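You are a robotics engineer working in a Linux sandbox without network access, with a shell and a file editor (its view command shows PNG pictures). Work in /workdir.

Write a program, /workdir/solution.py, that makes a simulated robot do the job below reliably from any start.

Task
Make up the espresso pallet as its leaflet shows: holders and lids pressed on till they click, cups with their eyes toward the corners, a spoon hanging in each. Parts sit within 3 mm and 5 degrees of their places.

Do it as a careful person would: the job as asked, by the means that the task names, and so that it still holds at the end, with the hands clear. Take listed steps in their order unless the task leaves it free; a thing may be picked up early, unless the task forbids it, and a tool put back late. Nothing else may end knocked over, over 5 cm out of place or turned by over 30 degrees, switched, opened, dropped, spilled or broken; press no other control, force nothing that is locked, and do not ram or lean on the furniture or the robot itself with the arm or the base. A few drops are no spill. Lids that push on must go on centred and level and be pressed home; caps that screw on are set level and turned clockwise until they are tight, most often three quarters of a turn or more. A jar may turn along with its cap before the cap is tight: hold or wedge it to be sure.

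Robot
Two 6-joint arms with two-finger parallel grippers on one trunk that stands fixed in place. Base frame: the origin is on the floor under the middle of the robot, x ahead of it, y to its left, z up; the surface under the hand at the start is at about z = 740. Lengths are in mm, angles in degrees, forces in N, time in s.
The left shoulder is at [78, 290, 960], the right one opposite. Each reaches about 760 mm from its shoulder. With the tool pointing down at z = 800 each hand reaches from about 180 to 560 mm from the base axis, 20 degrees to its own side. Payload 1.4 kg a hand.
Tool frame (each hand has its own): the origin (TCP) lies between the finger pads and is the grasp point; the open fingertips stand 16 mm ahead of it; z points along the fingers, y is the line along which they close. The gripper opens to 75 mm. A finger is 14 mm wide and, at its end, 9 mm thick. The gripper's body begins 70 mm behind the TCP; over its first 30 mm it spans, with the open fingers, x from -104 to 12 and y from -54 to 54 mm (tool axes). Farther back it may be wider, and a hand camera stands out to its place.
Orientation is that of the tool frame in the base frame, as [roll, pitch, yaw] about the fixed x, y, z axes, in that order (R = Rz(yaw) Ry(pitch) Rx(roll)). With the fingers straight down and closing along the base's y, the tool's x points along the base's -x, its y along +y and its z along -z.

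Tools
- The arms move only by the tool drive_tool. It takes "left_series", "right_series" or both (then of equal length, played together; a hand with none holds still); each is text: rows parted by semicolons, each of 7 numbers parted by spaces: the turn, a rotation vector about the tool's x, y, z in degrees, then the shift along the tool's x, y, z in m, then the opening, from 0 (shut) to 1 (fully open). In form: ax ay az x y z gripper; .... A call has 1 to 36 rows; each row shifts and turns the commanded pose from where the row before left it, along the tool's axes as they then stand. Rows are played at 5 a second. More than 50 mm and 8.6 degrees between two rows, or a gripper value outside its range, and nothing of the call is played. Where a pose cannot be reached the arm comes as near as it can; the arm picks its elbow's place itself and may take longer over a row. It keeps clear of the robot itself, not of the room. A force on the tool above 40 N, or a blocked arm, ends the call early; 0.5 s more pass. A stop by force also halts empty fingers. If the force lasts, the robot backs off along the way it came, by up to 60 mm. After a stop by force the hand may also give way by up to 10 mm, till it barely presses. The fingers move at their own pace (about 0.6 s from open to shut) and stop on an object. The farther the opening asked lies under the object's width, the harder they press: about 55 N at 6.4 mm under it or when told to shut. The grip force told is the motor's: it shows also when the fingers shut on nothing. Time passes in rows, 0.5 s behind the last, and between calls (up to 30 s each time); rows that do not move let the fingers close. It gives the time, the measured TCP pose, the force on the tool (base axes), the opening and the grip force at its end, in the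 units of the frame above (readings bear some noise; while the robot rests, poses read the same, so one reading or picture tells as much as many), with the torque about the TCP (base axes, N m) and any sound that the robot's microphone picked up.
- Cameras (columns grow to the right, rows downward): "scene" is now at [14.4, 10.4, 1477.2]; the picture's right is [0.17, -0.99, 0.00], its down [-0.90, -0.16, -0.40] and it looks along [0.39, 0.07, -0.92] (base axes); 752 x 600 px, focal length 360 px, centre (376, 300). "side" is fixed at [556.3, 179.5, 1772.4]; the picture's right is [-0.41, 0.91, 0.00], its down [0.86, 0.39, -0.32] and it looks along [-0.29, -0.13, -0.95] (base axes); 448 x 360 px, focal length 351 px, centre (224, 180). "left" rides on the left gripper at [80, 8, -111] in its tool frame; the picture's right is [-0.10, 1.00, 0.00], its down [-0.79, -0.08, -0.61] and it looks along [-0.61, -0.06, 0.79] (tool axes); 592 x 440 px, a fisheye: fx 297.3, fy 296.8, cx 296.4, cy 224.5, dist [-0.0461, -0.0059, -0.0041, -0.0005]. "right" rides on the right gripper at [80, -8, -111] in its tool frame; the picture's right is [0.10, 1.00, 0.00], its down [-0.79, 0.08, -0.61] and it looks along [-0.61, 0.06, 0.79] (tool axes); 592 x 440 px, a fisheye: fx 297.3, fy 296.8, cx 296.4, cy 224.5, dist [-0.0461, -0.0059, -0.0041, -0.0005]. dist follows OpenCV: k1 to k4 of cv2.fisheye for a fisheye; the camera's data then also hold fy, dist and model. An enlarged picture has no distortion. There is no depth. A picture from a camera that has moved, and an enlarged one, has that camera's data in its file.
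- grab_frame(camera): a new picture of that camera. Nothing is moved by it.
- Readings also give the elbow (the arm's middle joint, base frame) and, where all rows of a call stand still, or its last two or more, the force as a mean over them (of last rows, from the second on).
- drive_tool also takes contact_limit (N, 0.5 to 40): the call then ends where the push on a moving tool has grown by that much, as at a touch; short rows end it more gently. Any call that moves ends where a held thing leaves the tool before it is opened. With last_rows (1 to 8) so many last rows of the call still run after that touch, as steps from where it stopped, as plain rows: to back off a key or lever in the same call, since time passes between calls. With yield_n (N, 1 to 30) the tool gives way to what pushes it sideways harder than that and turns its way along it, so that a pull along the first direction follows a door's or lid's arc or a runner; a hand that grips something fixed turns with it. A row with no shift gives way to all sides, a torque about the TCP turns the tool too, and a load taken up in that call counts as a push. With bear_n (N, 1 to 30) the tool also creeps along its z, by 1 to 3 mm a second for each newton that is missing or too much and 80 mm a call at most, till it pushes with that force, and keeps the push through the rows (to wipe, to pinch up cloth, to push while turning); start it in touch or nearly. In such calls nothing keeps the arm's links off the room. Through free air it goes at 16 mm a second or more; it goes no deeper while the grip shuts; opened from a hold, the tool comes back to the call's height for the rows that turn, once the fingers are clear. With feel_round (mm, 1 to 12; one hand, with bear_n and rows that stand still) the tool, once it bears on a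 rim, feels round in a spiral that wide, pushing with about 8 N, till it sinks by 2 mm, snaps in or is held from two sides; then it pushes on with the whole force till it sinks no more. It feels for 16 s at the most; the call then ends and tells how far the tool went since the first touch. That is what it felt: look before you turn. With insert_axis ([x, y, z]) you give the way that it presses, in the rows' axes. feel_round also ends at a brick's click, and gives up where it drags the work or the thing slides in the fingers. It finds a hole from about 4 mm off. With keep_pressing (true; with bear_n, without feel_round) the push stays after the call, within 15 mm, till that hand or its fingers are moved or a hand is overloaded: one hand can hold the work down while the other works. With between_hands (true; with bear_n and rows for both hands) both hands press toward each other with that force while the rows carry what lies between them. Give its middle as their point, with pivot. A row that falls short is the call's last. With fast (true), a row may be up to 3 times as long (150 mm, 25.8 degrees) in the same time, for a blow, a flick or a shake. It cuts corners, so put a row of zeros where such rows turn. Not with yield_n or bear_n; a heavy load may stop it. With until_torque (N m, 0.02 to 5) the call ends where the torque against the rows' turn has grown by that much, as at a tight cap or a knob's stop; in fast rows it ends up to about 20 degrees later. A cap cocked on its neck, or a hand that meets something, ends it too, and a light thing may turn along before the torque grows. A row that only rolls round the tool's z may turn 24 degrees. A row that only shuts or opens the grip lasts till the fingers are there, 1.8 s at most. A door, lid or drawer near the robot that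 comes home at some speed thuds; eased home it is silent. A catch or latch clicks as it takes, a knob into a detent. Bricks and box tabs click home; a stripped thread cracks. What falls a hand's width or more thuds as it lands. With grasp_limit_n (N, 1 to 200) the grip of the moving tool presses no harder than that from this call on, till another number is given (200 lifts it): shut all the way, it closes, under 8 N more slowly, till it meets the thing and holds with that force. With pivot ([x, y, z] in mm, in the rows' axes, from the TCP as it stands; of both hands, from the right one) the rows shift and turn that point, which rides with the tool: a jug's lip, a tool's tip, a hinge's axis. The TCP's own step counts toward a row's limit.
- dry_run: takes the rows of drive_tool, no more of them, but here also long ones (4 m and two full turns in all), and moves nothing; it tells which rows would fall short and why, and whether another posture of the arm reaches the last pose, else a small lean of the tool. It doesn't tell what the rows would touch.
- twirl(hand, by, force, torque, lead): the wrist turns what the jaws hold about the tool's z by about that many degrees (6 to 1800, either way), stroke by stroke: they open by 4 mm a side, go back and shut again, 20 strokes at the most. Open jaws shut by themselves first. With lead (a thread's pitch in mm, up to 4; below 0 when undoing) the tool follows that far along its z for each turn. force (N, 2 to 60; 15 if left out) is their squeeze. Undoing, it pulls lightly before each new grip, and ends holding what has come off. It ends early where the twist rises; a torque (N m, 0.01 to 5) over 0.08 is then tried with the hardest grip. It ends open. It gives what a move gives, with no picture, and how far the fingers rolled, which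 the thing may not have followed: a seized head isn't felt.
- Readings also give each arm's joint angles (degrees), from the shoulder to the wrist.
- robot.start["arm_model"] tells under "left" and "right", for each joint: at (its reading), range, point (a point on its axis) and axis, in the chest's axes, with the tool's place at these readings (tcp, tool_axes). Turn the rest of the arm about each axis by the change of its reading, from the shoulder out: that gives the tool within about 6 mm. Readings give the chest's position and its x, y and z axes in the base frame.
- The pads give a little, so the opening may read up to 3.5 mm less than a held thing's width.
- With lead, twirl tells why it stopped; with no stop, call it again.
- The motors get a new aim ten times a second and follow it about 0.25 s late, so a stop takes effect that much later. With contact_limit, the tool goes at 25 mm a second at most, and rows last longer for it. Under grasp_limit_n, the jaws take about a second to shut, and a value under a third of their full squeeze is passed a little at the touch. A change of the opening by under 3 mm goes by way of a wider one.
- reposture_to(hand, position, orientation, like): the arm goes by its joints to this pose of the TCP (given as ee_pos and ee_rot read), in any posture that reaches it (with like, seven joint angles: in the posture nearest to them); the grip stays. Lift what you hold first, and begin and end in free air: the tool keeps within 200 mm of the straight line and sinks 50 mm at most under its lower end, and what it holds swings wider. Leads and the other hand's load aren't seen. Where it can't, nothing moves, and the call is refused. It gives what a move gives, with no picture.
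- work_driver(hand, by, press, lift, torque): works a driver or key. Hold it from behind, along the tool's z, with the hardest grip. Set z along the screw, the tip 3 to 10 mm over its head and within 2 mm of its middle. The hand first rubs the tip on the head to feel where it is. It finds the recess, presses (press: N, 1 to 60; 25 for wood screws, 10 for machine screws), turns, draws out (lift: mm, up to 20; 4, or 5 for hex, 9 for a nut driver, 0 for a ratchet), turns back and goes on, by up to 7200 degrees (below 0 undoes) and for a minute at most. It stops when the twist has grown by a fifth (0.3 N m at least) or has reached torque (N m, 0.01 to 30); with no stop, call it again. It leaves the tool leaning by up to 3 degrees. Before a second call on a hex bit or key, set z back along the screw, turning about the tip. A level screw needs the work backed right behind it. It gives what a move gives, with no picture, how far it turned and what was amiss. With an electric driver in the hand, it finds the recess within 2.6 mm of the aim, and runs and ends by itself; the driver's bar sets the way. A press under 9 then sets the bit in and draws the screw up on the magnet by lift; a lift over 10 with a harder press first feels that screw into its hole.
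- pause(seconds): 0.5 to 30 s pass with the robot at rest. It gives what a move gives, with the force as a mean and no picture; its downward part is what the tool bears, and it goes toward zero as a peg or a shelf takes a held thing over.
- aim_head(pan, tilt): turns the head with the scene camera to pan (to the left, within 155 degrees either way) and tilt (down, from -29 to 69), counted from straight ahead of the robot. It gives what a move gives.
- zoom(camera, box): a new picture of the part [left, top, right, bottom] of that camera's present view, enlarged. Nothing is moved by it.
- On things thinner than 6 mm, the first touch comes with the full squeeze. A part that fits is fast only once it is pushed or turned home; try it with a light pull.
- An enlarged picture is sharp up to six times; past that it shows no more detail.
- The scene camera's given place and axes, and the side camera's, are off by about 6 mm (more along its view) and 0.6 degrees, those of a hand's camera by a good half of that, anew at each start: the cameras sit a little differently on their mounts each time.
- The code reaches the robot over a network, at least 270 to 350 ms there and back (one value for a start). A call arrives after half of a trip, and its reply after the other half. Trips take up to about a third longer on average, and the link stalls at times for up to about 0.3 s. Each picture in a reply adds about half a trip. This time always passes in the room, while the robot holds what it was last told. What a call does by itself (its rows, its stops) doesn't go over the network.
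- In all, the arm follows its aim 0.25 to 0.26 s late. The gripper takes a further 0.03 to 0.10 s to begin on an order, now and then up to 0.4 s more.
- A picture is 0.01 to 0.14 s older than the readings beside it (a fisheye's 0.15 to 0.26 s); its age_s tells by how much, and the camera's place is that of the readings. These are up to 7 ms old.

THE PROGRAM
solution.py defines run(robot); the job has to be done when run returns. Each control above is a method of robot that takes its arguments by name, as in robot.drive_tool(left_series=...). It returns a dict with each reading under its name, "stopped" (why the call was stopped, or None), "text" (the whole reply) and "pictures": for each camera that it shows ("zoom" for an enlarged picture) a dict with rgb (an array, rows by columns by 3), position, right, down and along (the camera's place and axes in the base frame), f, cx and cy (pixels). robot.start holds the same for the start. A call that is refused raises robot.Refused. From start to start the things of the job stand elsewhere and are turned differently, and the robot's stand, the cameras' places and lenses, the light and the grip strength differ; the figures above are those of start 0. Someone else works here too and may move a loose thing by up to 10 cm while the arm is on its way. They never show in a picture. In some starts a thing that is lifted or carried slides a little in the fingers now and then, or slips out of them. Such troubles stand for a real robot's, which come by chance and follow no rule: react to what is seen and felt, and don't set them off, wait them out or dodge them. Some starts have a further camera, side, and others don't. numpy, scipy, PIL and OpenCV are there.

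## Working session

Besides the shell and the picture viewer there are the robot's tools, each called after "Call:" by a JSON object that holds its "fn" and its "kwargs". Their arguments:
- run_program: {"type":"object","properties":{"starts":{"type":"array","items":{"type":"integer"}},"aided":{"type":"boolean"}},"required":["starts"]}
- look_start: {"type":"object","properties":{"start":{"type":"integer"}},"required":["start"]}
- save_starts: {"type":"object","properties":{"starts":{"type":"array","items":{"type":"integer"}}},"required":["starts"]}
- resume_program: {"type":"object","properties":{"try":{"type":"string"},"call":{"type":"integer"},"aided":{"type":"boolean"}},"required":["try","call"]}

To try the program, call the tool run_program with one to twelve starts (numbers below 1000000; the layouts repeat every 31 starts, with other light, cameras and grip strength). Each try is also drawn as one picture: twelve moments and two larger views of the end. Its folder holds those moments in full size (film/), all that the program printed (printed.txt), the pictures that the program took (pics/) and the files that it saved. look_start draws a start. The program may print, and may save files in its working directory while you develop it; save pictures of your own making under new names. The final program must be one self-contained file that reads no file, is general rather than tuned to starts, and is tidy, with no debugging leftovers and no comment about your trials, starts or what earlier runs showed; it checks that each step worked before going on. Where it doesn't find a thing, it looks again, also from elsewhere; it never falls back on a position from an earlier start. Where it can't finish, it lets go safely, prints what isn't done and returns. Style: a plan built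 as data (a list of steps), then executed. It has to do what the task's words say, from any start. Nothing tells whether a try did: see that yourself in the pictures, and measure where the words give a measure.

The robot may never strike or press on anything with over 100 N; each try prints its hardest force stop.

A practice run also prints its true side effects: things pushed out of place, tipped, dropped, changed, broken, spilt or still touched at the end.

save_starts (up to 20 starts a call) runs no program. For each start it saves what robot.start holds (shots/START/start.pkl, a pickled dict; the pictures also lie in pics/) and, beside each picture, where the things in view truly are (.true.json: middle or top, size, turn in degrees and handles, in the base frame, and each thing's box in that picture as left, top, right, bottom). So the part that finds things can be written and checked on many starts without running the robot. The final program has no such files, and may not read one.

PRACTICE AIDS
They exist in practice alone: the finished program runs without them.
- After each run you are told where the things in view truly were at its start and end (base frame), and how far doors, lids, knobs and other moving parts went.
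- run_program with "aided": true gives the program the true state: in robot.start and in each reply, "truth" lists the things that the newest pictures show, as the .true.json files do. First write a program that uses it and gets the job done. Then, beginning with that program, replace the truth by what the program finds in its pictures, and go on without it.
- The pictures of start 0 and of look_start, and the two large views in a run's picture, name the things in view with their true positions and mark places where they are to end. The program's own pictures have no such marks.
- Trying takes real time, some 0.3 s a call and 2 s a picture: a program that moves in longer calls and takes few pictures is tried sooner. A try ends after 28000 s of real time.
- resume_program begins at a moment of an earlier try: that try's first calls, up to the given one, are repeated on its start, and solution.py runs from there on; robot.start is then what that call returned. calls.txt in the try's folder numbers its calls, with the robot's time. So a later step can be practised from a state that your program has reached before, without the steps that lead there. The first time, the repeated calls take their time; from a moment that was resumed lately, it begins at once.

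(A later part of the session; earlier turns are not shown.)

```bash
cd /workdir; for s in 64 70 37; do echo "=== $s"; grep -E "PRE|RESULT" runs/020_start$s/log.txt | cut -c1-200 | sed -E 's/cup \[[^]]*\]//' | head -40; done; diff /tmp/src_v6/h_work.py src/h_work.py; sed -n 70,120p dev/x1.py
```

```text
=== 64
[320] PRE [-0.1 2.1 2.2 -0.2 0.2 179.8] w 18.0 [('cup', [369.0, 62.0, 811.0], -135.0, 1), ('oon', [347.0, 39.0, 827.0], -135.0, 1)]
[326] RESULT (0, 0, 2) [0.6 0.2 -0.3 11.3 -3.4 179.3]  [([349.0, 42.0, 823.0], -136.0, 7)] [([370.0, 63.0, 811.0], -136.0, 0)] 543
[342] PRE [0.1 1.3 0.8 11.2 -3.3 179.3] w 17.8 [('cup', [369.0, 61.0, 811.0], -136.0, 0), ('oon', [348.0, 40.0, 825.0], -136.0, 7)]
[397] PRE [0.5 0.5 9.2 0.2 0.1 179.9] w 18.2 [('cup', [368.0, 60.0, 811.0], -136.0, 0), ('oon', [346.0, 38.0, 833.0], -136.0, 1)]
[403] RESULT (0, 0, 8) [0.3 0.3 0.3 -4.8 -0.3 -178. ]  [([347.0, 39.0, 823.0], -134.0, 3)] [([369.0, 61.0, 811.0], -136.0, 0)] 675
[448] PRE [1.2 -0.1 3. 2.9 -0. -179.9] w 18.0 [('cup', [368.0, 60.0, 812.0], -136.0, 2), ('oon', [346.0, 39.0, 828.0], -136.0, 2)]
[454] RESULT (2, 2.3, 2) [-0.6 0.2 0.6 -2.8 -0.6 -179.6]  [([348.0, 41.0, 823.0], -137.0, 1)] [([370.0, 62.0, 811.0], -136.0, 0)] 754
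[502] PRE [-0.5 -0.1 1.9 0.5 -0.1 -179.9] w 18.0 [('cup', [370.0, 62.0, 811.0], -135.0, 0), ('oon', [349.0, 40.0, 826.0], -136.0, 1)]
[508] RESULT (0, 0, 2) [-0.7 -0.3 0.1 -0.1 0.5 -178.3]  [([349.0, 40.0, 823.0], -135.0, 1)] [([370.0, 62.0, 811.0], -135.0, 0)] 845
[563] PRE [1.8 -2.2 3.1 0.9 -0.1 -179.9] w 18.0 [('cup', [367.0, 61.0, 811.0], -141.0, 1), ('oon', [342.0, 42.0, 825.0], -140.0, 0)]
[570] RESULT (0.5, 3.3, 1.5) [0.8 -0.2 -0.3 -9.4 -4.5 -178.7]  [([344.0, 43.0, 823.0], -141.0, 7)] [([368.0, 61.0, 811.0], -141.0, 0)] 949
[615] PRE [-0.3 -0.1 7.9 0.1 -0.5 -179.8] w 17.9 [('cup', [368.0, 61.0, 811.0], -141.0, 0), ('oon', [343.0, 41.0, 833.0], -141.0, 1)]
[621] RESULT (0, 0, 8) [0.1 -0.1 -0.1 5.4 -0.1 178.5]  [([344.0, 42.0, 823.0], -144.0, 3)] [([368.0, 61.0, 811.0], -141.0, 0)] 1039
[664] PRE [1.9 0.1 1.6 -3.4 0.5 179.9] w 17.9 [('cup', [367.0, 61.0, 812.0], -142.0, 3), ('oon', [343.0, 41.0, 826.0], -143.0, 3)]
[670] RESULT (2, 2.3, 2) [0.1 0.2 -0. -7. 4.5 -176.2]  [([346.0, 43.0, 823.0], -137.0, 4)] [([369.0, 62.0, 811.0], -142.0, 0)] 1126
[714] PRE [-0.5 -1.7 1.9 0.2 -0. -180. ] w 18.0 [('cup', [370.0, 63.0, 811.0], -141.0, 0), ('oon', [345.0, 45.0, 826.0], -141.0, 2)]
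[720] RESULT (0, 0, 2) [-0.7 -0.8 0.3 -4. -3.4 -177.4]  [([346.0, 45.0, 823.0], -142.0, 3)] [([370.0, 63.0, 811.0], -141.0, 0)] 1212
[765] PRE [2.9 -1.3 2.1 -1.1 0.1 179.9] w 17.9 [('cup', [368.0, 63.0, 812.0], -142.0, 3), ('oon', [343.0, 44.0, 827.0], -146.0, 2)]
[771] RESULT (0.5, 3.3, 1.5) [0.1 -0.7 -0.3 -6.2 -0.6 -176.3]  [([346.0, 45.0, 823.0], -140.0, 3)] [([370.0, 63.0, 811.0], -143.0, 0)] 1294
[815] PRE [-0.9 -0.2 8.7 0.1 0.2 -179.7] w 17.8 [('cup', [370.0, 63.0, 811.0], -142.0, 0), ('oon', [346.0, 45.0, 834.0], -143.0, 1)]
[821] RESULT (0, 0, 8) [-0.8 -0.3 0.4 0.2 -0.1 -176.1]  [([346.0, 45.0, 823.0], -141.0, 1)] [([370.0, 63.0, 811.0], -142.0, 0)] 1369
[877] PRE [0.4 -1.8 3.1 -3.1 0.1 179.8] w 18.0 [('cup', [369.0, 63.0, 811.0], -143.0, 1), ('oon', [343.0, 45.0, 826.0], -147.0, 2)]
[884] RESULT (2, 2.3, 2) [-0.2 -0.3 -0. -1.7 -1.6 -177.9]  [([345.0, 45.0, 823.0], -142.0, 2)] [([369.0, 63.0, 811.0], -143.0, 0)] 1473
[1022] PRE [2.3 0.2 2. -0.3 0. 179.8] w 17.9 [('cup', [368.0, 62.0, 812.0], -153.0, 2), ('oon', [340.0, 46.0, 827.0], -154.0, 1)]
[1028] RESULT (0.5, 3.3, 1.5) [0.5 0.5 -0.3 6.9 -5.4 179.4]  [([343.0, 48.0, 823.0], -153.0, 6)] [([369.0, 63.0, 811.0], -154.0, 0)] 1728
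[1075] PRE [-0.5 -0.7 8.5 -0. -0. 179.9] w 18.0 [('cup', [369.0, 63.0, 811.0], -153.0, 0), ('oon', [342.0, 50.0, 833.0], -152.0, 0)]
[1081] RESULT (0, 0, 8) [-0.5 -0.5 -0.1 -2.2 -1.2 -178.1]  [([342.0, 50.0, 823.0], -152.0, 1)] [([369.0, 63.0, 811.0], -153.0, 0)] 1814
[1128] PRE [2.6 -0.9 2. 3.4 -0.1 -179.9] w 17.7 [('cup', [368.0, 63.0, 812.0], -154.0, 2), ('oon', [339.0, 50.0, 826.0], -154.0, 3)]
[1134] RESULT (2, 2.3, 2) [-0.4 -0.5 -0. -2. -1. -178.3]  [([342.0, 51.0, 823.0], -153.0, 1)] [([369.0, 64.0, 811.0], -154.0, 0)] 1896
[1181] PRE [0.4 0.1 2.3 -0. -0.3 179.8] w 18.1 [('cup', [369.0, 64.0, 811.0], -154.0, 0), ('oon', [342.0, 51.0, 827.0], -155.0, 0)]
[1187] RESULT (0, 0, 2) [0.6 0. -0.2 -5.5 3.6 -178.8]  [([342.0, 50.0, 823.0], -154.0, 3)] [([369.0, 64.0, 811.0], -154.0, 0)] 1970
=== 70
[335] PRE [-0. -0.5 8.1 0.1 -0.2 179.9] w 17.9 [('oon', [341.0, 137.0, 831.0], 135.0, 1), ('cup', [362.0, 114.0, 811.0], 135.0, 0)]
[341] RESULT (0, 0, 8) [0.6 0.1 -0.3 5.5 0.2 179.7]  [([340.0, 136.0, 823.0], 135.0, 3)] [([362.0, 114.0, 811.0], 135.0, 0)] 565
[389] PRE [1.4 -0.5 2.4 2.6 -0.1 -179.8] w 17.9 [('oon', [339.0, 138.0, 826.0], 136.0, 2), ('cup', [360.0, 116.0, 811.0], 135.0, 1)]
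[396] RESULT (2, 2.3, 2) [0.2 0.2 -0.1 -5.2 -1.9 -179.4]  [([340.0, 136.0, 823.0], 139.0, 3)] [([361.0, 115.0, 811.0], 135.0, 0)] 658
[441] PRE [1.5 0. 2.3 -0.1 -0.1 -179.9] w 17.9 [('oon', [337.0, 137.0, 825.0], 140.0, 0), ('cup', [360.0, 116.0, 811.0], 137.0, 1)]
[448] RESULT (0, 0, 2) [0.5 -0.3 -0.1 7.9 4.8 177.7]  [([339.0, 136.0, 823.0], 135.0, 6)] [([360.0, 115.0, 811.0], 137.0, 0)] 744
[495] PRE [4.2 0.8 1.6 -1.1 -0.1 180. ] w 17.7 [('oon', [335.0, 139.0, 824.0], 136.0, 2), ('cup', [358.0, 117.0, 812.0], 136.0, 4)]
[502] RESULT (0.5, 3.3, 1.5) [-0. 0.2 -0. 5. -1.3 178.6]  [([339.0, 135.0, 823.0], 136.0, 2)] [([361.0, 115.0, 811.0], 136.0, 0)] 837
[547] PRE [1.2 -1. 8.3 -0.2 -0.2 -180. ] w 18.2 [('oon', [340.0, 138.0, 831.0], 137.0, 1), ('cup', [361.0, 115.0, 811.0], 136.0, 0)]
[554] RESULT (0, 0, 8) [0.2 -0. 0.2 2. 0.3 176.7]  [([339.0, 137.0, 823.0], 133.0, 1)] [([361.0, 115.0, 811.0], 136.0, 0)] 925
[598] PRE [2.2 0.7 1.1 3.2 -0.1 -180. ] w 18.1 [('oon', [337.0, 137.0, 824.0], 136.0, 3), ('cup', [360.0, 116.0, 811.0], 136.0, 2)]
[604] RESULT (2, 2.3, 2) [-0.2 0.3 0. 2.4 -2.3 179.4]  [([339.0, 136.0, 823.0], 136.0, 2)] [([361.0, 115.0, 811.0], 136.0, 0)] 1015
[649] PRE [0.8 0.3 2.8 0.2 -0.2 179.9] w 18.1 [('oon', [339.0, 135.0, 825.0], 136.0, 1), ('cup', [361.0, 115.0, 811.0], 136.0, 0)]
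[656] RESULT (0, 0, 2) [0. 0.1 -0.1 4.4 -0.5 179.3]  [([340.0, 136.0, 823.0], 136.0, 2)] [([361.0, 115.0, 811.0], 136.0, 0)] 1106
[702] PRE [3. -0.4 1.3 -0.3 0.1 180. ] w 17.8 [('oon', [339.0, 138.0, 824.0], 135.0, 1), ('cup', [361.0, 115.0, 812.0], 135.0, 2)]
[709] RESULT (0.5, 3.3, 1.5) [0.2 -0.1 -0. 6.8 2.2 177.8]  [([341.0, 136.0, 823.0], 135.0, 3)] [([362.0, 114.0, 811.0], 135.0, 0)] 1198
[782] PRE [1.1 0.4 9. 0.1 0.1 179.9] w 18.4 [('oon', [341.0, 136.0, 832.0], 137.0, 1), ('cup', [362.0, 114.0, 811.0], 136.0, 0)]
[789] RESULT (0, 0, 8) [0.4 -0.3 -0.1 6.7 5.3 179.4]  [([341.0, 136.0, 823.0], 137.0, 4)] [([362.0, 114.0, 811.0], 136.0, 0)] 1327
[835] PRE [2.4 0.2 1.8 3.3 -0.1 -179.7] w 18.1 [('oon', [337.0, 138.0, 824.0], 138.0, 2), ('cup', [360.0, 116.0, 811.0], 136.0, 1)]
[842] RESULT (2, 2.3, 2) [-0.2 0.3 0. -1.1 -0.5 179.6]  [([338.0, 136.0, 823.0], 137.0, 2)] [([361.0, 115.0, 811.0], 136.0, 0)] 1414
[888] PRE [2. 1. 1.4 -0.1 0.1 -179.9] w 17.9 [('oon', [337.0, 136.0, 825.0], 136.0, 0), ('cup', [361.0, 116.0, 811.0], 136.0, 1)]
[895] RESULT (0, 0, 2) [0.4 0.2 -0.2 5.8 -1.5 179.6]  [([339.0, 136.0, 823.0], 137.0, 3)] [([361.0, 115.0, 811.0], 136.0, 0)] 1499
[942] PRE [3.9 -0.6 1.5 -0.4 0. 180. ] w 17.9 [('oon', [337.0, 139.0, 824.0], 136.0, 1), ('cup', [359.0, 116.0, 812.0], 136.0, 3)]
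[949] RESULT (0.5, 3.3, 1.5) [0.3 -0.3 -0. 6.4 3.7 177.4]  [([339.0, 136.0, 823.0], 134.0, 4)] [([361.0, 114.0, 811.0], 136.0, 0)] 1596
[995] PRE [0.8 0. 8.2 0.1 -0.3 179.9] w 18.1 [('oon', [339.0, 135.0, 831.0], 135.0, 1), ('cup', [361.0, 114.0, 811.0], 136.0, 0)]
[1002] RESULT (0, 0, 8) [-0.3 0.1 0.1 1.8 0.4 178.4]  [([339.0, 135.0, 823.0], 136.0, 1)] [([361.0, 114.0, 811.0], 136.0, 0)] 1681
[1049] PRE [1. -0.2 1.7 -3. -0.4 179.9] w 18.1 [('oon', [339.0, 136.0, 825.0], 139.0, 3), ('cup', [360.0, 114.0, 811.0], 137.0, 0)]
[1056] RESULT (2, 2.3, 2) [-0.1 -0.1 0.3 0.8 4.9 179.6]  [([338.0, 135.0, 823.0], 138.0, 2)] [([360.0, 114.0, 811.0], 137.0, 0)] 1769
[1103] PRE [0.2 0.8 2. -0.2 -0. -179.9] w 18.2 [('oon', [338.0, 134.0, 825.0], 140.0, 1), ('cup', [360.0, 114.0, 811.0], 138.0, 0)]
[1110] RESULT (0, 0, 2) [-0. -0.1 0.3 -3.6 -4.6 -179.6]  [([338.0, 134.0, 823.0], 141.0, 2)] [([360.0, 114.0, 811.0], 138.0, 0)] 1853
[1156] PRE [4.2 0.9 0.5 -0.8 -0.4 179.9] w 18.0 [('oon', [335.0, 136.0, 823.0], 140.0, 2), ('cup', [359.0, 115.0, 812.0], 139.0, 4)]
[1163] RESULT (0.5, 3.3, 1.5) [-0.5 0. 0.2 -4.3 3.2 177.8]  [([338.0, 134.0, 824.0], 139.0, 5)] [([361.0, 113.0, 811.0], 139.0, 0)] 1932
[1213] PRE [0.1 -0.1 8.6 -0.2 -0.2 180. ] w 18.2 [('oon', [339.0, 132.0, 831.0], 142.0, 2), ('cup', [362.0, 112.0, 811.0], 139.0, 0)]
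[1220] RESULT (0, 0, 8) [-0.5 -1.5 1.3 5.1 14.6 178.2]  [([338.0, 132.0, 823.0], 142.0, 2)] [([362.0, 112.0, 811.0], 139.0, 0)] 2018
=== 37
[213] PRE [2.7 0.7 2.2 3.1 -0. -179.9] w 18.0 [('cup', [329.0, 55.0, 812.0], -140.0, 4), ('oon', [305.0, 33.0, 826.0], -137.0, 1)]
[219] RESULT (2, 2.3, 2) [-0. 0.3 -0.1 2.3 -3. 178.7]  [([308.0, 38.0, 823.0], -140.0, 2)] [([331.0, 58.0, 811.0], -140.0, 0)] 494
[264] PRE [0. 0.8 1.1 -0.3 -0.2 -179.9] w 18.1 [('cup', [330.0, 57.0, 811.0], -139.0, 0), ('oon', [308.0, 36.0, 824.0], -138.0, 0)]
[270] RESULT (0, 0, 2) [0.4 0.3 -0. -3.5 5.5 -177.9]  [([308.0, 36.0, 823.0], -137.0, 4)] [([330.0, 57.0, 811.0], -139.0, 0)] 576
[315] PRE [2.8 1.9 1.9 -1. 0.4 180. ] w 18.3 [('cup', [330.0, 56.0, 811.0], -138.0, 2), ('oon', [307.0, 34.0, 826.0], -138.0, 1)]
[321] RESULT (0.5, 3.3, 1.5) [0.4 0.4 0. -8.2 6.2 -178.9]  [([309.0, 36.0, 823.0], -137.0, 6)] [([330.0, 57.0, 811.0], -138.0, 0)] 659
[366] PRE [0.3 1.5 8.7 -0.1 0.3 180. ] w 18.3 [('cup', [331.0, 56.0, 811.0], -139.0, 0), ('oon', [309.0, 35.0, 833.0], -141.0, 1)]
[372] RESULT (0, 0, 8) [-0. 0.2 0.1 4.7 -5. 179.6]  [([309.0, 36.0, 823.0], -140.0, 4)] [([331.0, 56.0, 811.0], -139.0, 0)] 739
[417] PRE [1.8 -1.1 1.7 -3.2 0.3 179.4] w 17.9 [('cup', [330.0, 55.0, 812.0], -138.0, 3), ('oon', [305.0, 34.0, 826.0], -139.0, 2)]
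[423] RESULT (2, 2.3, 2) [-0.3 -0.3 0. -6.2 -2.2 -177.1]  [([309.0, 37.0, 823.0], -138.0, 3)] [([331.0, 57.0, 811.0], -138.0, 0)] 828
[474] PRE [-1. 1.3 3.2 0.2 0.3 179.8] w 17.9 [('cup', [332.0, 58.0, 811.0], -139.0, 0), ('oon', [309.0, 37.0, 827.0], -140.0, 1)]
[480] RESULT (0, 0, 2) [0.1 0.1 -0.1 8.4 3.8 175.1]  [([309.0, 39.0, 823.0], -141.0, 4)] [([332.0, 58.0, 811.0], -139.0, 0)] 926
[928] PRE [-37.7 57.5 17.2 -0.3 0.2 0.2] w 17.8 [('oon', [557.0, -30.0, 809.0], 176.0, 0)]
124,125c124
< PRESSES = (7, 11, 15, 19, 23, 27)
< TO_WALL = 2.3                       # from a slot's middle, for the spoon to lie against its outer wall
---
> PRESSES = (6, 9, 12, 15, 18, 22, 26)
207a207,215
>     def straighten(self, move):
>         """Lifts a hanging spoon a little, still in its slot, and lets it go again upright."""
>         arm, part = move.arm, move.part
>         part.offset, part.base, arm.load = self.take_hold(move), arm, part
>         tool = raised(move.goal, move.drop) @ inv(part.offset)
>         arm.step_to(tool)
>         arm.settle(tool, 0.8)
>         self.let_go(arm, move.goal, move.base)
> 
288,290c296,299
<         arm, part, base = move.arm, move.part, move.base
<         lids = [other for other in self.bench.group_of(base) if other.kind is LID]
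<         for depth in (0.8, 2.5, 4.5, 7.5):
---
>         arm, part = move.arm, move.part
>         lids = [other for other in self.bench.group_of(move.base) if other.kind is LID]
> 
>         def sinks(depth):
292,301c301,303
<             if self.lower(move, end, 1.7) > end + 2.5 or any(self.eyes.strays(arm, lid) > 3 for lid in lids):
<                 return False
<         held = part.offset
<         self.eyes.sight(arm, base, 4, move.goal[:3, 3])
<         self.eyes.sight_load(arm)
<         x, y, _ = apply(inv(move.goal) @ part.pose, [0, 0, -SPOON_TIP])
<         if abs(x) > 5 or abs(y) > 5.5:
<             return False
<         part.offset = held
<         if self.lower(move, move.drop + 5, 13) > move.drop + 12:
---
>             return self.lower(move, end, 1.7) < end + 2.5 and all(self.eyes.strays(arm, lid) < 3 for lid in lids)
> 
>         if not all(sinks(depth) for depth in (0.8, 2.5, 4.5, 7.5)):
303c305,309
<         arm.step_to(shift(*base.pose[:3, 0] * TO_WALL) @ move.goal @ shift(z=move.drop) @ inv(held))
---
>         for aside in (1, -1, 0):
>             if all(sinks(depth) for depth in (10, 12.5, 15, 18)):
>                 arm.step_to(raised(move.goal, move.drop) @ inv(part.offset))
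>                 break
>             arm.step_to(move.goal @ shift(0, aside, SPOON_TIP - HANG - 7) @ inv(part.offset))
    J.bench.level()
    plan=_plan(J.bench,J.planner); hard=[s.corner for s in plan if s.kind is SPOON][:4]
    corners=[hard[3]] if k<2 else [hard[3],hard[0]] if k==2 else [hard[1]]
    J.index=0
    for kind in (HOLDER,CUP,LID):
        for c in corners: _carry(J,Step(kind,c))
    log('BUILT',time.time()-T0); n=k
    while time.time()-T0<46*60 and n<k+17:
        lean,TO_WALL,drop=VAR[n%4]; c=corners[(n//4)%len(corners)]; n+=1
        DROPS=(drop,)+tuple(d for d in (8,15,22,29) if d>drop); HUNG=SEATS[SPOON]=EYE@turn(1,-lean)@shift(z=HANG)
        try:
            cup=J.part_at(CUP,c)
            for _ in range(3):
                there=J.part_at(SPOON,c); J.bench.level(); J.planner.shunned=[]
                if not J.bring([there] if there else J.bench.all_of(SPOON),cup,HUNG,False): raise Trouble('no move')
                there=J.part_at(SPOON,c)
                if there: break
            J.survey(there)
            log('RESULT',(lean,TO_WALL,drop),to_twist(inv(EYE)@there.offset@shift(z=-HANG)),'cup',to_twist(inv(cup.seat)@cup.offset),tru(there),tru(cup),round(time.time()-T0))
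        except Trouble as t:
            print('trouble',t)
            if 'no move' in str(t): break
            try: J.recover()
            except Trouble as t: print('recover',t); break
    J.finish()
def run(robot):
    try: experiment(Spy(robot))
    except Exception: print(traceback.format_exc()[-160:]); log(traceback.format_exc()[-900:])
    dump(); pickle.dump(DR,open('drives.pkl','wb'))
```

```bash
cd /workdir; cat src/d_arm.py
```

```text
# ---------------------------------------------------------------- the arms

SIDES = {'left': 1, 'right': -1}
SHOULDER = np.array([60.0, 300.0, 960.0])
UPPER_ARM, FOREARM, BEND, WRIST = 264.0, 252.24, 13.76, 74.0
WRIST_TO_TCP = np.array([44.2, 0.0, 166.3])
JOINT_RANGES = np.array([[-148, 173], [-88, 118], [BEND + 9, 175], [-88, 88], [2, 178], [-118, 118]])
STIFFNESS = np.array([320, 320, 320, 10, 10, 10])           # of the joints, in N m to the radian
ERROR_SIZES = np.array([1.5, 1.5, 1.5, 3, 3, 3, 12, 10, 4, 0.4, 0.4, 0.4])
VIEW_NOISE = np.array([1.2, 1.2, 1.2, 0.3, 0.3, 0.3])
DOWN = np.diag([-1.0, 1.0, -1.0, 1.0])
CAMERA_AT = np.array([80.0, 0.0, -111.0])
FULL_OPENING = 75.0
TIP = 17.5                          # how far the fingers reach beyond the TCP
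FINGER = [(16, -4.5, 6.5, 2.6), (2, -16.2, 7.3, 4.4), (-15, -27.2, 8.7, 6.8),
          (-40, -44, 9.5, 16.6), (-72, -80, 11, 24)]            # z, least x, most x, thickness
PALM = Solid(box((-104, 12), (-58, 58), (-105, -68)))


def finger_pieces(side):
    rings = [box((x0, x1), (-0.4 * side, (t - 0.4) * side), (z,)) for z, x0, x1, t in FINGER]
    return [Solid(np.r_[a, b], 'dark' if a[0, 2] > -20 else None, 'finger', 1.5)
            for a, b in zip(rings, rings[1:])]


FINGERS = {side: finger_pieces(side) for side in (1, -1)}
FINGER_SKIN = np.vstack([
    box(np.linspace(-7 if z > 4 else 1.05 * z - 31, 7 + (16 - z) / 18, 3 if z > 4 else 8),
        (0, np.interp(-z, [-16, 15, 72], [8, 9, 22])), (z,))
    for z in (*np.arange(TIP, 0, -3.0), *np.arange(-5, -72, -9.0))])
HAND_SKIN = np.vstack([
    box(np.linspace(-104, 12, 9), np.linspace(-56, 56, 9), (-70, -100)),
    lathe([(45, z) for z in range(-120, -260, -25)], -44, 0, 14),
    CAMERA_AT + box((-20, 0, 20), (-26, -9, 9, 26), (-25, -5, 15)),
    box((25, 45), (-15, 15), (-115, -140))])


def hand_model(opening):
    return [(solid, shift(y=side * opening / 2)) for side in FINGERS for solid in FINGERS[side]] \
        + placed([PALM])


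def hand_skin(opening):
    """Points all over the hand, in the tool's frame."""
    finger = FINGER_SKIN + [0, opening / 2, 0]
    return np.vstack([finger, finger * [1, -1, 1], HAND_SKIN])


def hand_pose(point, heading=0.0, pitch=0.0):
    """Fingers down, the camera looking toward `heading`; `pitch` points the fingers ahead."""
    return standing(*point, heading) @ turn(1, -pitch) @ DOWN


def heading_of(tool):
    return bearing(tool[:3, 1]) - 90


def forward(side, q):
    return (standing(*SHOULDER * [1, side, 1], -side * q[0]) @ shift(x=20) @ turn(1, q[1])
            @ shift(z=UPPER_ARM) @ turn(1, q[2] - BEND) @ shift(z=FOREARM) @ turn(1, q[3] + BEND)
            @ shift(z=WRIST) @ turn(0, side * (90 - q[4])) @ turn(2, -side * q[5])
            @ shift(*WRIST_TO_TCP))


def inverse(side, pose):
    """The joint angles for a pose of the tool; the elbow is straight where it is too far."""
    x, y, z = pose[:3, 3] - pose[:3, :3] @ WRIST_TO_TCP - SHOULDER * [1, side, 1]
    swing = math.atan2(y, x)
    ahead = math.cos(swing) * pose[0, :3] + math.sin(swing) * pose[1, :3]
    aside = math.cos(swing) * pose[1, :3] - math.sin(swing) * pose[0, :3]
    dip = math.atan2(ahead[2], pose[2, 2]) % (2 * math.pi)
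    out, up = math.hypot(x, y) - 20 - WRIST * math.sin(dip), z - WRIST * math.cos(dip)
    cosine = (out ** 2 + up ** 2 - UPPER_ARM ** 2 - FOREARM ** 2) / (2 * UPPER_ARM * FOREARM)
    elbow = math.acos(max(-1, min(1, cosine)))
    shoulder = math.atan2(out, up) - math.atan2(FOREARM * math.sin(elbow),
                                                UPPER_ARM + FOREARM * math.cos(elbow))
    return np.degrees([-side * swing, shoulder, elbow, dip - shoulder - elbow,
                       side * math.asin(max(-1, min(1, aside[2]))),
                       -side * math.atan2(aside[0], aside[1])]) + [0, 0, BEND, -BEND, 90, 0]


def joint_room(q):
    return np.minimum(q - JOINT_RANGES[:, 0], JOINT_RANGES[:, 1] - q).min()


def body_room(side, pose):
    """How far the hand and wrist keep from the board and from the arm's own foot."""
    balls = apply(pose, [(0, 0, 0), (-44, 0, -85), (-44, 0, -154)])
    board = np.hypot(*np.maximum(balls[:, [0, 2]] - BOARD_EDGE, 0).T) - [20, 90, 115]
    foot = balls - SHOULDER * [1, side, 1]
    foot[:, 2] = np.maximum(foot[:, 2], 0)
    return min(board.min(), (norm(foot, axis=1) - [50, 140, 170]).min())


class Arm:
    """One arm. Poses are true ones: the readings are put right by what calibration found."""

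    def __init__(self, robot, name):
        self.robot, self.name, self.side = robot, name, SIDES[name]
        self.errors = np.zeros(12)          # joint offsets, shift of the base, turn of the camera
        self.heard = ''
        self.take(robot.start)
        self.aim = self.read
        self.trail = SAME                   # from the reading to the aim, in free air
        self.opening = self.width
        self.lens = Picture(robot.start['pictures'][name])
        self.given_mount = inv(self.read) @ self.lens.pose
        self.mount_shift = np.zeros(3)
        self.views = []                     # pairs of a reading and the camera's true pose
        self.load = None

    def take(self, reply):
        roll, pitch, yaw = reply[self.name + '_ee_rot']
        self.read = standing(*reply[self.name + '_ee_pos'], yaw) @ turn(1, pitch) @ turn(0, roll)
        self.width = reply[self.name + '_grip_width']
        self.push = reply[self.name + '_ft_force'][2]
        self.elbow = np.array(reply[self.name + '_elbow'])
        self.listen(reply)

    def listen(self, reply):
        self.heard += ' '.join(re.findall(r'heard: .*', reply.get('text', '')))

    def corrected(self, read, errors):
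        nominal = inverse(self.side, read)
        return (shift(*errors[6:9]) @ forward(self.side, nominal + errors[:6])
                @ inv(forward(self.side, nominal)) @ read)

    def mount(self, errors):
        """The camera in the tool's frame; it is turned about the fingertips, which it sees."""
        return (shift(z=8) @ from_twist([0, 0, 0, *errors[9:]]) @ shift(z=-8)
                @ shift(*self.mount_shift) @ self.given_mount)

    @property
    def pose(self):
        return self.corrected(self.read, self.errors)

    @property
    def heading(self):
        return heading_of(self.pose)

    def joints(self, pose):
        return inverse(self.side, shift(*-self.errors[6:9]) @ pose) - self.errors[:6]

    def as_read(self, pose):
        guess = forward(self.side, self.joints(pose))
        return guess @ inv(self.corrected(guess, self.errors)) @ pose

    def pose_of(self, q):
        return shift(*self.errors[6:9]) @ forward(self.side, q + self.errors[:6])

    def room(self, pose):
        """Degrees left to the nearest end of a joint; below 0 the pose is out of reach."""
        q = self.joints(pose)
        return min(joint_room(q), q[2] + self.errors[2] - JOINT_RANGES[2, 0])

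    def body_room(self, pose):
        return body_room(self.side, forward(self.side, self.joints(pose)))

    def nearest(self, pose):
        """Joint angles well within their ranges that come near the pose."""
        return np.clip(self.joints(pose), JOINT_RANGES[:, 0] + 4, JOINT_RANGES[:, 1] - 4)

    def swing(self, start, end):
        """Poses on the way that the joints take from one pose to another."""
        a, b = self.nearest(start), self.nearest(end)
        return [self.pose_of(q) for q in np.linspace(a, b, 2 + int(abs(b - a).max() / 4))]

    def reaches(self, pose):
        """Asks the robot whether its own body is in the way of that pose."""
        ahead = hand_pose((400, 200 * self.side, 950))
        aims = [self.as_read(p) for p in self.swing(self.pose, ahead)[::6] + [ahead]
                + self.swing(ahead, pose)[::6] + [pose]]
        rows = self.series(aims, 1000, 180)
        text = self.robot.dry_run(**{self.name + '_series': ';'.join(rows)})['text']
        return not re.search(rf'short: row [\d, ]*\b{len(rows)} ', text)

    def series(self, aims, mm, degrees):
        """The rows that lead through the aims."""
        rows, last = [], self.aim
        for aim in aims:
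            whole, start = to_twist(inv(last) @ aim), last
            count = max(1, math.ceil(max(norm(whole[:3]) / mm, norm(whole[3:]) / degrees)))
            for i in range(1, count + 1):
                then = between(start, aim, i / count)
                step, last = to_twist(inv(last) @ then), then
                numbers = [*step[3:], *step[:3] / 1000, min(1, self.opening / FULL_OPENING)]
                rows.append(' '.join(f'{number:.6f}' for number in numbers))
        return rows

    def drive(self, aims, mm=45.0, degrees=8.0, **options):
        """Plays a motion. Returns why it ended early, or None."""
        rows, start = self.series(aims, mm, degrees), self.aim
        self.aim = aims[-1]
        for i in range(0, len(rows), 36):
            try:
                reply = self.robot.drive_tool(**{self.name + '_series': ';'.join(rows[i:i + 36])}, **options)
            except self.robot.Refused as refusal:
                self.aim = self.read
                raise Trouble(f'a motion was refused: {refusal}') from refusal
            self.take(reply)
            reason = reply['stopped'] or ('out of reach' in reply['text'] and 'out of reach')
            if reason and "row's line" in reason:
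                line = (self.aim - start)[:3, 3]
                self.aim = between(start, self.aim, (self.read - start)[:3, 3] @ line / (line @ line))
            elif reason:
                self.aim = self.read
            if reason:
                return reason
        return None

    def go(self, aims, mm=45.0, degrees=8.0):
        """Goes through free air, comes to rest, and notes how far the soft joints trail."""
        near = norm(to_twist(inv(self.aim) @ aims[-1])) < 45
        reason = self.drive(aims + aims[-1:], mm, degrees)
        if reason:
            raise Trouble(f'the {self.name} arm was stopped: {reason}')
        self.trail = between(self.trail, inv(self.read) @ self.aim, 0.5 if near else 1)

    def follow(self, poses):
        self.go([self.as_read(pose) for pose in poses])
        if norm(to_twist(self.trail)) > 8:
            self.aim, self.trail = self.read, SAME
        self.settle(poses[-1], 5, tries=1)

    def aim_for(self, pose):
        return self.as_read(pose) @ self.trail

    @property
    def lag(self):
        """How much farther from its aim the hand is than in free air."""
        return norm((self.aim - self.read @ self.trail)[:3, 3])

    def bear(self, pose, force):
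        """Holds the pose and presses the load straight down: each joint aims past it by what it will give."""
        aim = self.aim_for(pose)
        q = inverse(self.side, aim)
        heights = np.array([(forward(self.side, q + d) @ self.load.offset)[2, 3] for d in np.eye(7, 6, -1)])
        torques = force * (heights[0] - heights[1:]) / 1000 / math.radians(1)
        given = forward(self.side, q + np.degrees(torques / STIFFNESS))
        self.drive([given @ inv(forward(self.side, q)) @ aim] * 2, 8, 2)

    def step_to(self, pose):
        self.go([self.aim_for(pose)], 11, 4)

    def relax(self):
        """Stops pushing on what the hand touches."""
        self.drive([self.aim_for(self.pose)], 6, 2)

    def lift(self, height):
        self.step_to(raised(self.pose, height))

    def settle(self, pose, within, tries=2):
        """Goes to a pose near by, unless it is there."""
        for _ in range(tries):
            miss = to_twist(inv(self.pose) @ pose)
            if max(norm(miss[:3]), norm(miss[3:])) > within:
                self.step_to(pose)

    def wait(self):
        self.take(self.robot.pause(seconds=0.5))

    def grip(self, force):
        self.opening = 0
        self.drive([self.aim], grasp_limit_n=force)

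    def open(self, opening):
        self.opening = opening
        self.drive([self.aim])

    def hiders(self):
        """The hand, as it stands in the camera's way."""
        return moved(hand_model(self.width), self.pose)

    def limbs(self):
        """The whole arm, roughly, as it stands in the head's way."""
        joints = [SHOULDER * [1, self.side, 1], self.elbow, *apply(self.pose, [-WRIST_TO_TCP, (0, 0, -50)])]
        cube = box(*[(-75, 75)] * 3)
        return placed([Solid(np.r_[a + cube, b + cube]) for a, b in zip(joints, joints[1:])])

    def holds(self):
        """Whether the fingers are as far apart as on what they should hold."""
        return self.load is not None and -6 < self.width - self.load.kind.width < 4

    def find_fingers(self, picture):
        """Learns where the camera sits, from the open fingers in its picture."""
        picture.pose = self.mount(self.errors)
        fit = picture.fit(hand_model(self.width), np.eye(4), (4, 4, 4, 0.01, 0.01, 0.01), reach=6)
        picture.pose = self.pose @ inv(fit.pose) @ picture.pose
        return self.mount_shift - fit.pose[:3, 3], fit.score

    def calibrate(self, camera):
        """Takes in one more true pose of the camera, and finds the errors that suit them all."""
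        self.views.append((self.read, camera))

        def misses(errors):
            mount = self.mount(errors)
            return np.concatenate([errors / ERROR_SIZES] + [
                to_twist(inv(self.corrected(read, errors)) @ seen @ inv(mount)) / VIEW_NOISE
                for read, seen in self.views])

        self.errors = least_squares(misses, self.errors, loss='soft_l1', f_scale=2, max_nfev=15).x

    def look(self, points=None, size=0.0):
        """A picture of the hand's camera: all of it, or enlarged round the points."""
        self.lens.pose = self.pose @ self.mount(self.errors)
        frame = None if points is None else frame_round(self.lens, points, size)
        if frame and frame[2] - frame[0] < 400:
            reply, name = self.robot.zoom(camera=self.name, box=frame), 'zoom'
        else:
            reply, name = self.robot.grab_frame(camera=self.name), self.name
        self.listen(reply)
        picture = Picture(reply['pictures'][name])
        self.read = picture.pose @ inv(self.given_mount)
        picture.pose = self.pose @ self.mount(self.errors)
        return picture


def frame_round(picture, points, size):
    """The square of the picture that shows the points with `size` mm to spare."""
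    points = np.atleast_2d(points)
    pixels = picture.project(points)
    half = np.ptp(pixels, axis=0).max() / 2 + size * picture.scale_at(points.mean(0))
    half = np.clip(half, 50, picture.size.min() / 2)
    middle = np.clip((pixels.min(0) + pixels.max(0)) / 2, half, picture.size - half)
    return [int(value) for value in (*(middle - half), *(middle + half))]
```

```bash
cd /workdir; cat src/e_find.py src/f_bench.py; cat src/a_geom.py | sed -n 1,112p
```

```text
# ---------------------------------------------------------------- finding things in pictures

def grid(reach, step):
    ticks = np.arange(-round(reach / step), round(reach / step) + 1) * step
    return box(ticks, ticks, (0,))


def best_shift(picture, model, guesses, reach, hiders=(), axes=np.eye(3), toll=0.02):
    """Of the guesses, each shifted by up to `reach` along two axes, the one that fits best.

    The whole `reach` costs `toll` of the score.
    """
    step = max(1.0, reach / 12)
    offsets = grid(reach, step) @ axes
    gap = max(1.5, 0.8 * step * picture.scale_at(guesses[0][:3, 3]))
    scores = np.array([picture.scan(model, guess, offsets, hiders, gap) for guess in guesses])
    scores -= toll * norm(offsets, axis=1) / reach
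    i, j = np.unravel_index(np.argmax(scores), scores.shape)
    return Fit(shift(*offsets[j]) @ guesses[i], scores[i, j])


def turns_of(pose, angles):
    return [pose @ turn(2, angle) for angle in angles]


def leans(ahead, aside=(0,)):
    return [turn(0, a) @ turn(1, b) for a in aside for b in ahead]


def locate(picture, model, guess, frame, reach, doubt, hiders, variants=(SAME,)):
    """Fits a model that may be `reach` from the guess any way, and turned in `frame` as the variants are."""
    view = unit(frame[:3, 3] - picture.pose[:3, 3])
    depths = [shift(*depth * reach * view) for depth in ((0, -0.5, 0.5) if reach > 10 else (0,))]
    starts = [best_shift(picture, model, [depth @ frame @ variant @ inv(frame) @ guess for depth in depths],
                         reach, hiders, np.vstack([square_to(view), view])) for variant in variants]
    fits = sorted(starts, key=lambda fit: -fit.score)[:6]
    for width in (5, 2.5) if reach > 10 else (2.5 if len(variants) < 20 else 1.5,):
        fits = [picture.fit(model, fit.pose, doubt, hiders, width, fit.pose @ inv(guess) @ frame) for fit in fits]
    return max(fits, key=lambda fit: fit.matched / (fit.matched + 6) * fit.score)


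def best_turn(picture, kind, pose, span, hiders=()):
    """The pose, turned by up to `span` to where the marks fit best."""
    gap = max(1.5, 0.8 * picture.scale_at(pose[:3, 3]))
    return max(turns_of(pose, np.arange(-span, span + 1, 3.0)),
               key=lambda p: picture.scan(kind.marks_alone, p, np.zeros((1, 3)), hiders, gap)[0])


def fit_turn(picture, kind, pose, span, hiders):
    """The pose, turned just as the marks show; None where too little of them is to be seen."""
    near = best_turn(picture, kind, pose, span, hiders)
    fit = picture.fit(kind.marks_alone, near, (0.4, 0.4, 0.01, 0.01, 0.01, 4), hiders, 1.5, near)
    change = yaw_of(inv(pose) @ fit.pose)
    if fit.score < 0.55 or fit.matched < (24 if abs(change) < 5 else 36) or fit.spread[5] > 1.6:
        return None
    return pose @ turn(2, change)


def candidates(picture, model, yaws, spots, step):
    """Those of the spots, `step` apart, where the model may stand; best first."""
    spots = spots[picture.shows(picture.project(spots))]
    tiles = np.unique(spots // 200, axis=0, return_inverse=True)[1].ravel()
    found = []
    for tile in range(tiles.max(initial=-1) + 1):
        here = spots[tiles == tile]
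        middle = here.mean(0)
        gap = max(1.5, 0.7 * step * picture.scale_at(middle))
        for yaw in yaws:
            scores = picture.scan(model, standing(*middle, yaw), here - middle, gap=gap, samples=44)
            found += [(scores[i], standing(*here[i], yaw)) for i in np.argsort(-scores)[:120]
                      if scores[i] > 0.3]
    kept = []
    for _, pose in sorted(found, key=lambda item: -item[0]):
        if len(kept) < 16 and all(apart(pose, other) > 35 for other in kept):
            kept.append(pose)
    return kept


def fit_standing(picture, kind, model, guess, reach, hiders):
    """Fits a part that stands level, up to `reach` from the guess and turned any way."""
    fit = best_shift(picture, model, turns_of(guess, (0,) if kind.marks else (0, -2, 2, -4, 4)), reach, hiders)
    fit = picture.fit(model, fit.pose, (4, 4, 15, 0.01, 0.01, 0.01 if kind.marks else 4), hiders,
                      max(2.5, kind.radius / 25))
    if kind.marks and fit.score > 0.45:
        pose = best_turn(picture, kind, fit.pose, kind.period / 2, hiders)
        fit.pose = picture.fit(kind.whole, pose, (1, 1, 1, 0.01, 0.01, 3), hiders, 1.5).pose
    return fit


class Head:
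    """The scene camera."""

    def __init__(self, robot):
        self.robot = robot
        self.lens = Picture(robot.start['pictures']['scene'])
        self.error = np.eye(4)

    def look(self, points=None, size=0.0):
        if points is None:
            data = self.robot.grab_frame(camera='scene')['pictures']['scene']
        else:
            data = self.robot.zoom(camera='scene',
                                   box=frame_round(self.lens, points, size))['pictures']['zoom']
        picture = Picture(data)
        picture.pose = self.lens.pose = self.error @ picture.pose
        picture.blank(BOARD[0][0])
        return picture


# ---------------------------------------------------------------- what is on the bench

def set_down(pose, height, eye=None):
    """The pose, brought to that height: along the line of sight from `eye`, or straight."""
    way = np.array([0, 0, 1.0]) if eye is None else pose[:3, 3] - eye
    return shift(*way * (height - pose[2, 3]) / way[2]) @ pose


class Bench:
    """All that is known of the things on the bench."""

    def __init__(self, robot):
        self.head = Head(robot)
        self.things = [Part(kind) for kind in (PLATE, HOLDER, CUP, LID, LEAFLET, RACK)
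                       for _ in range(kind.count)]
        self.plate, rack = self.things[0], self.things[-1]
        self.things += [Part(SPOON, slot, rack) for slot in RACK_SLOTS]
        self.board = BOARD
        self.table = None           # planes round the space that is known to be over the table

    @property
    def parts(self):
        """The things whose places are known."""
        return [part for part in self.things if not part.root.lost]

    @property
    def loose(self):
        return [part for part in self.parts if part.base is None and part.kind is not LEAFLET]

    def all_of(self, kind):
        return [part for part in self.parts if part.kind is kind]

    def obstacles(self, *but):
        return self.board + bulk_of(part for part in self.things if part not in but)

    def group_of(self, part):
        """The part and all that it carries."""
        return [part] + [member for other in self.things if other.base is part
                         for member in self.group_of(other)]

    def model_of(self, part, pieces):
        """The pieces of that name (see Kind) of the part and of all that it carries in a known way."""
        return [piece for member in self.group_of(part)
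                if member is part or not (member.kind is SPOON and member.handled)
                for piece in moved(getattr(member.kind, pieces), inv(part.pose) @ member.pose)]

    def level(self):
        """Stands the things on the table again: a tilt or height seen last was the arm's own."""
        for part in self.loose:
            part.pose = levelled(part.pose, part.kind.foot)

    def free_spots(self, part, step):
        """Places within the arms' reach where a lost part could stand."""
        kind = part.kind
        spots = grid(900, step) + [0, 0, kind.foot]
        spots = spots[spots[:, 0] > BOARD_EDGE[0]]
        if kind.count == 1 and part.offset is not SAME:
            spots = spots[norm(spots[:, :2] - part.pose[:2, 3], axis=1) < 150]
        if kind is PLATE:
            return spots[norm(spots[:, :2], axis=1) < 620]
        spots = spots[norm(spots[:, :2] - self.plate.pose[:2, 3], axis=1) < 560]
        return spots[gaps(spots + [0, 0, 5], bulk_of(self.parts)) > 12]

    def search(self, viewer, hiders=(), least=0.62):
        """Looks for all that is lost, with the head's camera or a hand's; `least` is the score it takes."""
        for kind in (PLATE, HOLDER, CUP, LID, LEAFLET, RACK):
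            wanted = [part for part in self.things if part.kind is kind and part.lost]
            if wanted and (kind is PLATE or not self.plate.lost):
                self.search_for(wanted, viewer, list(hiders), least)

    def search_for(self, wanted, viewer, hiders, least):
        """Looks for lost parts of one kind, and takes in what bears a close look."""
        kind = wanted[0].kind
        step, half = max(3.5, kind.radius / 24), min(kind.period / 2, 90)
        spots = self.free_spots(wanted[0], step)
        picture = viewer.look(spots[::50]) if kind in (PLATE, RACK) else viewer.look()
        yaws = [0] if kind.marks else yaw_of(wanted[0].pose) + np.arange(-half, half, 6.0)
        for guess in candidates(picture, self.model_of(wanted[0], 'rough'), yaws, spots, step):
            if not wanted or (kind is LEAFLET and not self.faces_plate(guess)):
                continue
            close = viewer.look(apply(guess, [0, 0, kind.middle]), kind.radius + 15)
            fit = fit_standing(close, kind, self.model_of(wanted[0], 'body'), guess, 2.5 * step,
                               self.board + bulk_of(self.parts) + hiders)
            if fit.score > least and fit.matched > 35 and apart(fit.pose, guess) < 6 * step:
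                eye = close.pose[:3, 3]
                if kind is PLATE and viewer is self.head and self.table is None:
                    self.head.error = raised(self.head.error, kind.foot - fit.pose[2, 3])
                    eye = None
                pose = set_down(fit.pose, kind.foot, eye)
                if kind.count == 1 or self.room_for(kind, pose, self.parts) > -8:
                    wanted.pop().rest(pose, None)

    @staticmethod
    def room_for(kind, pose, others):
        """How far a part at that pose would keep from the others."""
        return gaps(apply(pose, kind.skin), bulk_of(others)).min()

    def faces_plate(self, leaflet):
        x, y, _ = apply(inv(leaflet), self.plate.pose[:3, 3])
        inside = gaps(np.array([part.middle for part in self.parts]), moved(LEAFLET.bulk, leaflet)) < 0
        return x < -100 and abs(y) < 250 and not inside.any()

    def learn_table(self):
        """The table is taken to go as far as the things stand."""
        feet = [part.pose[:3, 3] for part in self.loose] + list(apply(self.plate.pose, PLATE.skin))
        self.table = ConvexHull(np.vstack([box((x,), (y,), (0, 1000)) for x, y, _ in feet])).equations

    def call_roll(self, viewer, hiders):
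        """Marks as lost what should be in view but is not there. Returns whether all was there."""
        picture, before = viewer.look(), len(self.parts)
        for part in self.loose:
            model, hiding = self.model_of(part, 'body'), hiders + self.obstacles(*self.group_of(part))
            whole = len(picture.outline(model, part.pose)[0])
            if (not picture.shows(picture.project(part.middle), 40)
                    or norm(part.middle - picture.pose[:3, 3]) > (1000 if viewer is self.head else 420)
                    or len(picture.outline(model, part.pose, hiding)[0]) < max(30, 0.6 * whole)):
                continue
            part.lost = not (self.shows(picture, part, model, hiding) or self.shows(
                viewer.look(part.middle, part.kind.radius + 30), part, model, hiding))
        return len(self.parts) == before

    @staticmethod
    def shows(picture, part, model, hiders):
        fit = locate(picture, model, part.pose, shift(*part.middle), 16, (5, 5, 5, 1, 1, 1), hiders)
        return fit.confirms(part.pose)


"""Makes up the espresso pallet: holders, cups, lids and spoons, in the leaflet's order.

Parts are found by fitting their outlines to the pictures. Every grasp and every placing is
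aimed with the hand's own camera from close by, and is checked before the next step begins.
Lengths are in mm, angles in degrees, poses are 4 x 4 matrices in the base frame.
"""
import functools
import itertools
import math
import re
from dataclasses import dataclass, field, replace

import cv2
import numpy as np
from scipy.optimize import least_squares
from scipy.spatial import ConvexHull
from scipy.spatial.distance import cdist

cv2.setNumThreads(1)
inv = np.linalg.inv
norm = np.linalg.norm
SAME = np.eye(4)


class Trouble(Exception):
    """A step did not work as it should."""


# ---------------------------------------------------------------- poses

def shift(x=0.0, y=0.0, z=0.0):
    pose = SAME.copy()
    pose[:3, 3] = x, y, z
    return pose


def turn(axis, degrees):
    """A turn about the x (0), y (1) or z (2) axis."""
    c, s = math.cos(math.radians(degrees)), math.sin(math.radians(degrees))
    i, j = (axis + 1) % 3, (axis + 2) % 3
    pose = SAME.copy()
    pose[i, i], pose[i, j], pose[j, i], pose[j, j] = c, -s, s, c
    return pose


def standing(x, y, z, yaw=0.0):
    return shift(x, y, z) @ turn(2, yaw)


def from_twist(twist):
    """The pose made of a shift and a rotation vector."""
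    pose = shift(*twist[:3])
    pose[:3, :3] = cv2.Rodrigues(np.radians(np.array(twist[3:6], float)))[0]
    return pose


def to_twist(pose):
    r = pose[:3, :3]
    sines = np.array([r[2, 1] - r[1, 2], r[0, 2] - r[2, 0], r[1, 0] - r[0, 1]]) / 2
    angle = math.atan2(norm(sines), (np.trace(r) - 1) / 2)
    vector = cv2.Rodrigues(r.copy())[0].ravel() if angle > 3 else sines / np.sinc(angle / math.pi)
    return np.r_[pose[:3, 3], np.degrees(vector)]


def between(a, b, share):
    pose = a @ from_twist(to_twist(inv(a) @ b) * share)
    pose[:3, 3] = a[:3, 3] + share * (b[:3, 3] - a[:3, 3])
    return pose


def apply(pose, points):
    return np.asarray(points, float) @ pose[:3, :3].T + pose[:3, 3]


def unit(vectors):
    return vectors / (norm(vectors, axis=-1, keepdims=True) + 1e-12)


def square_to(direction):
    """Two axes at right angles to the direction and to each other."""
    return np.linalg.svd(direction[None])[2][1:]


def wrap(angle, period=360.0):
    return (angle + period / 2) % period - period / 2


def bearing(vector):
    return math.degrees(math.atan2(vector[1], vector[0]))


def yaw_of(pose):
    return bearing(pose[:3, 0])


def tilt_of(pose):
    return math.degrees(math.acos(np.clip(pose[2, 2], -1, 1)))


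def apart(a, b):
    """The level distance between two poses."""
    return norm(a[:2, 3] - b[:2, 3])


def raised(pose, height):
    return shift(z=height) @ pose


def levelled(pose, height):
    return standing(*pose[:2, 3], height, yaw_of(pose))
```

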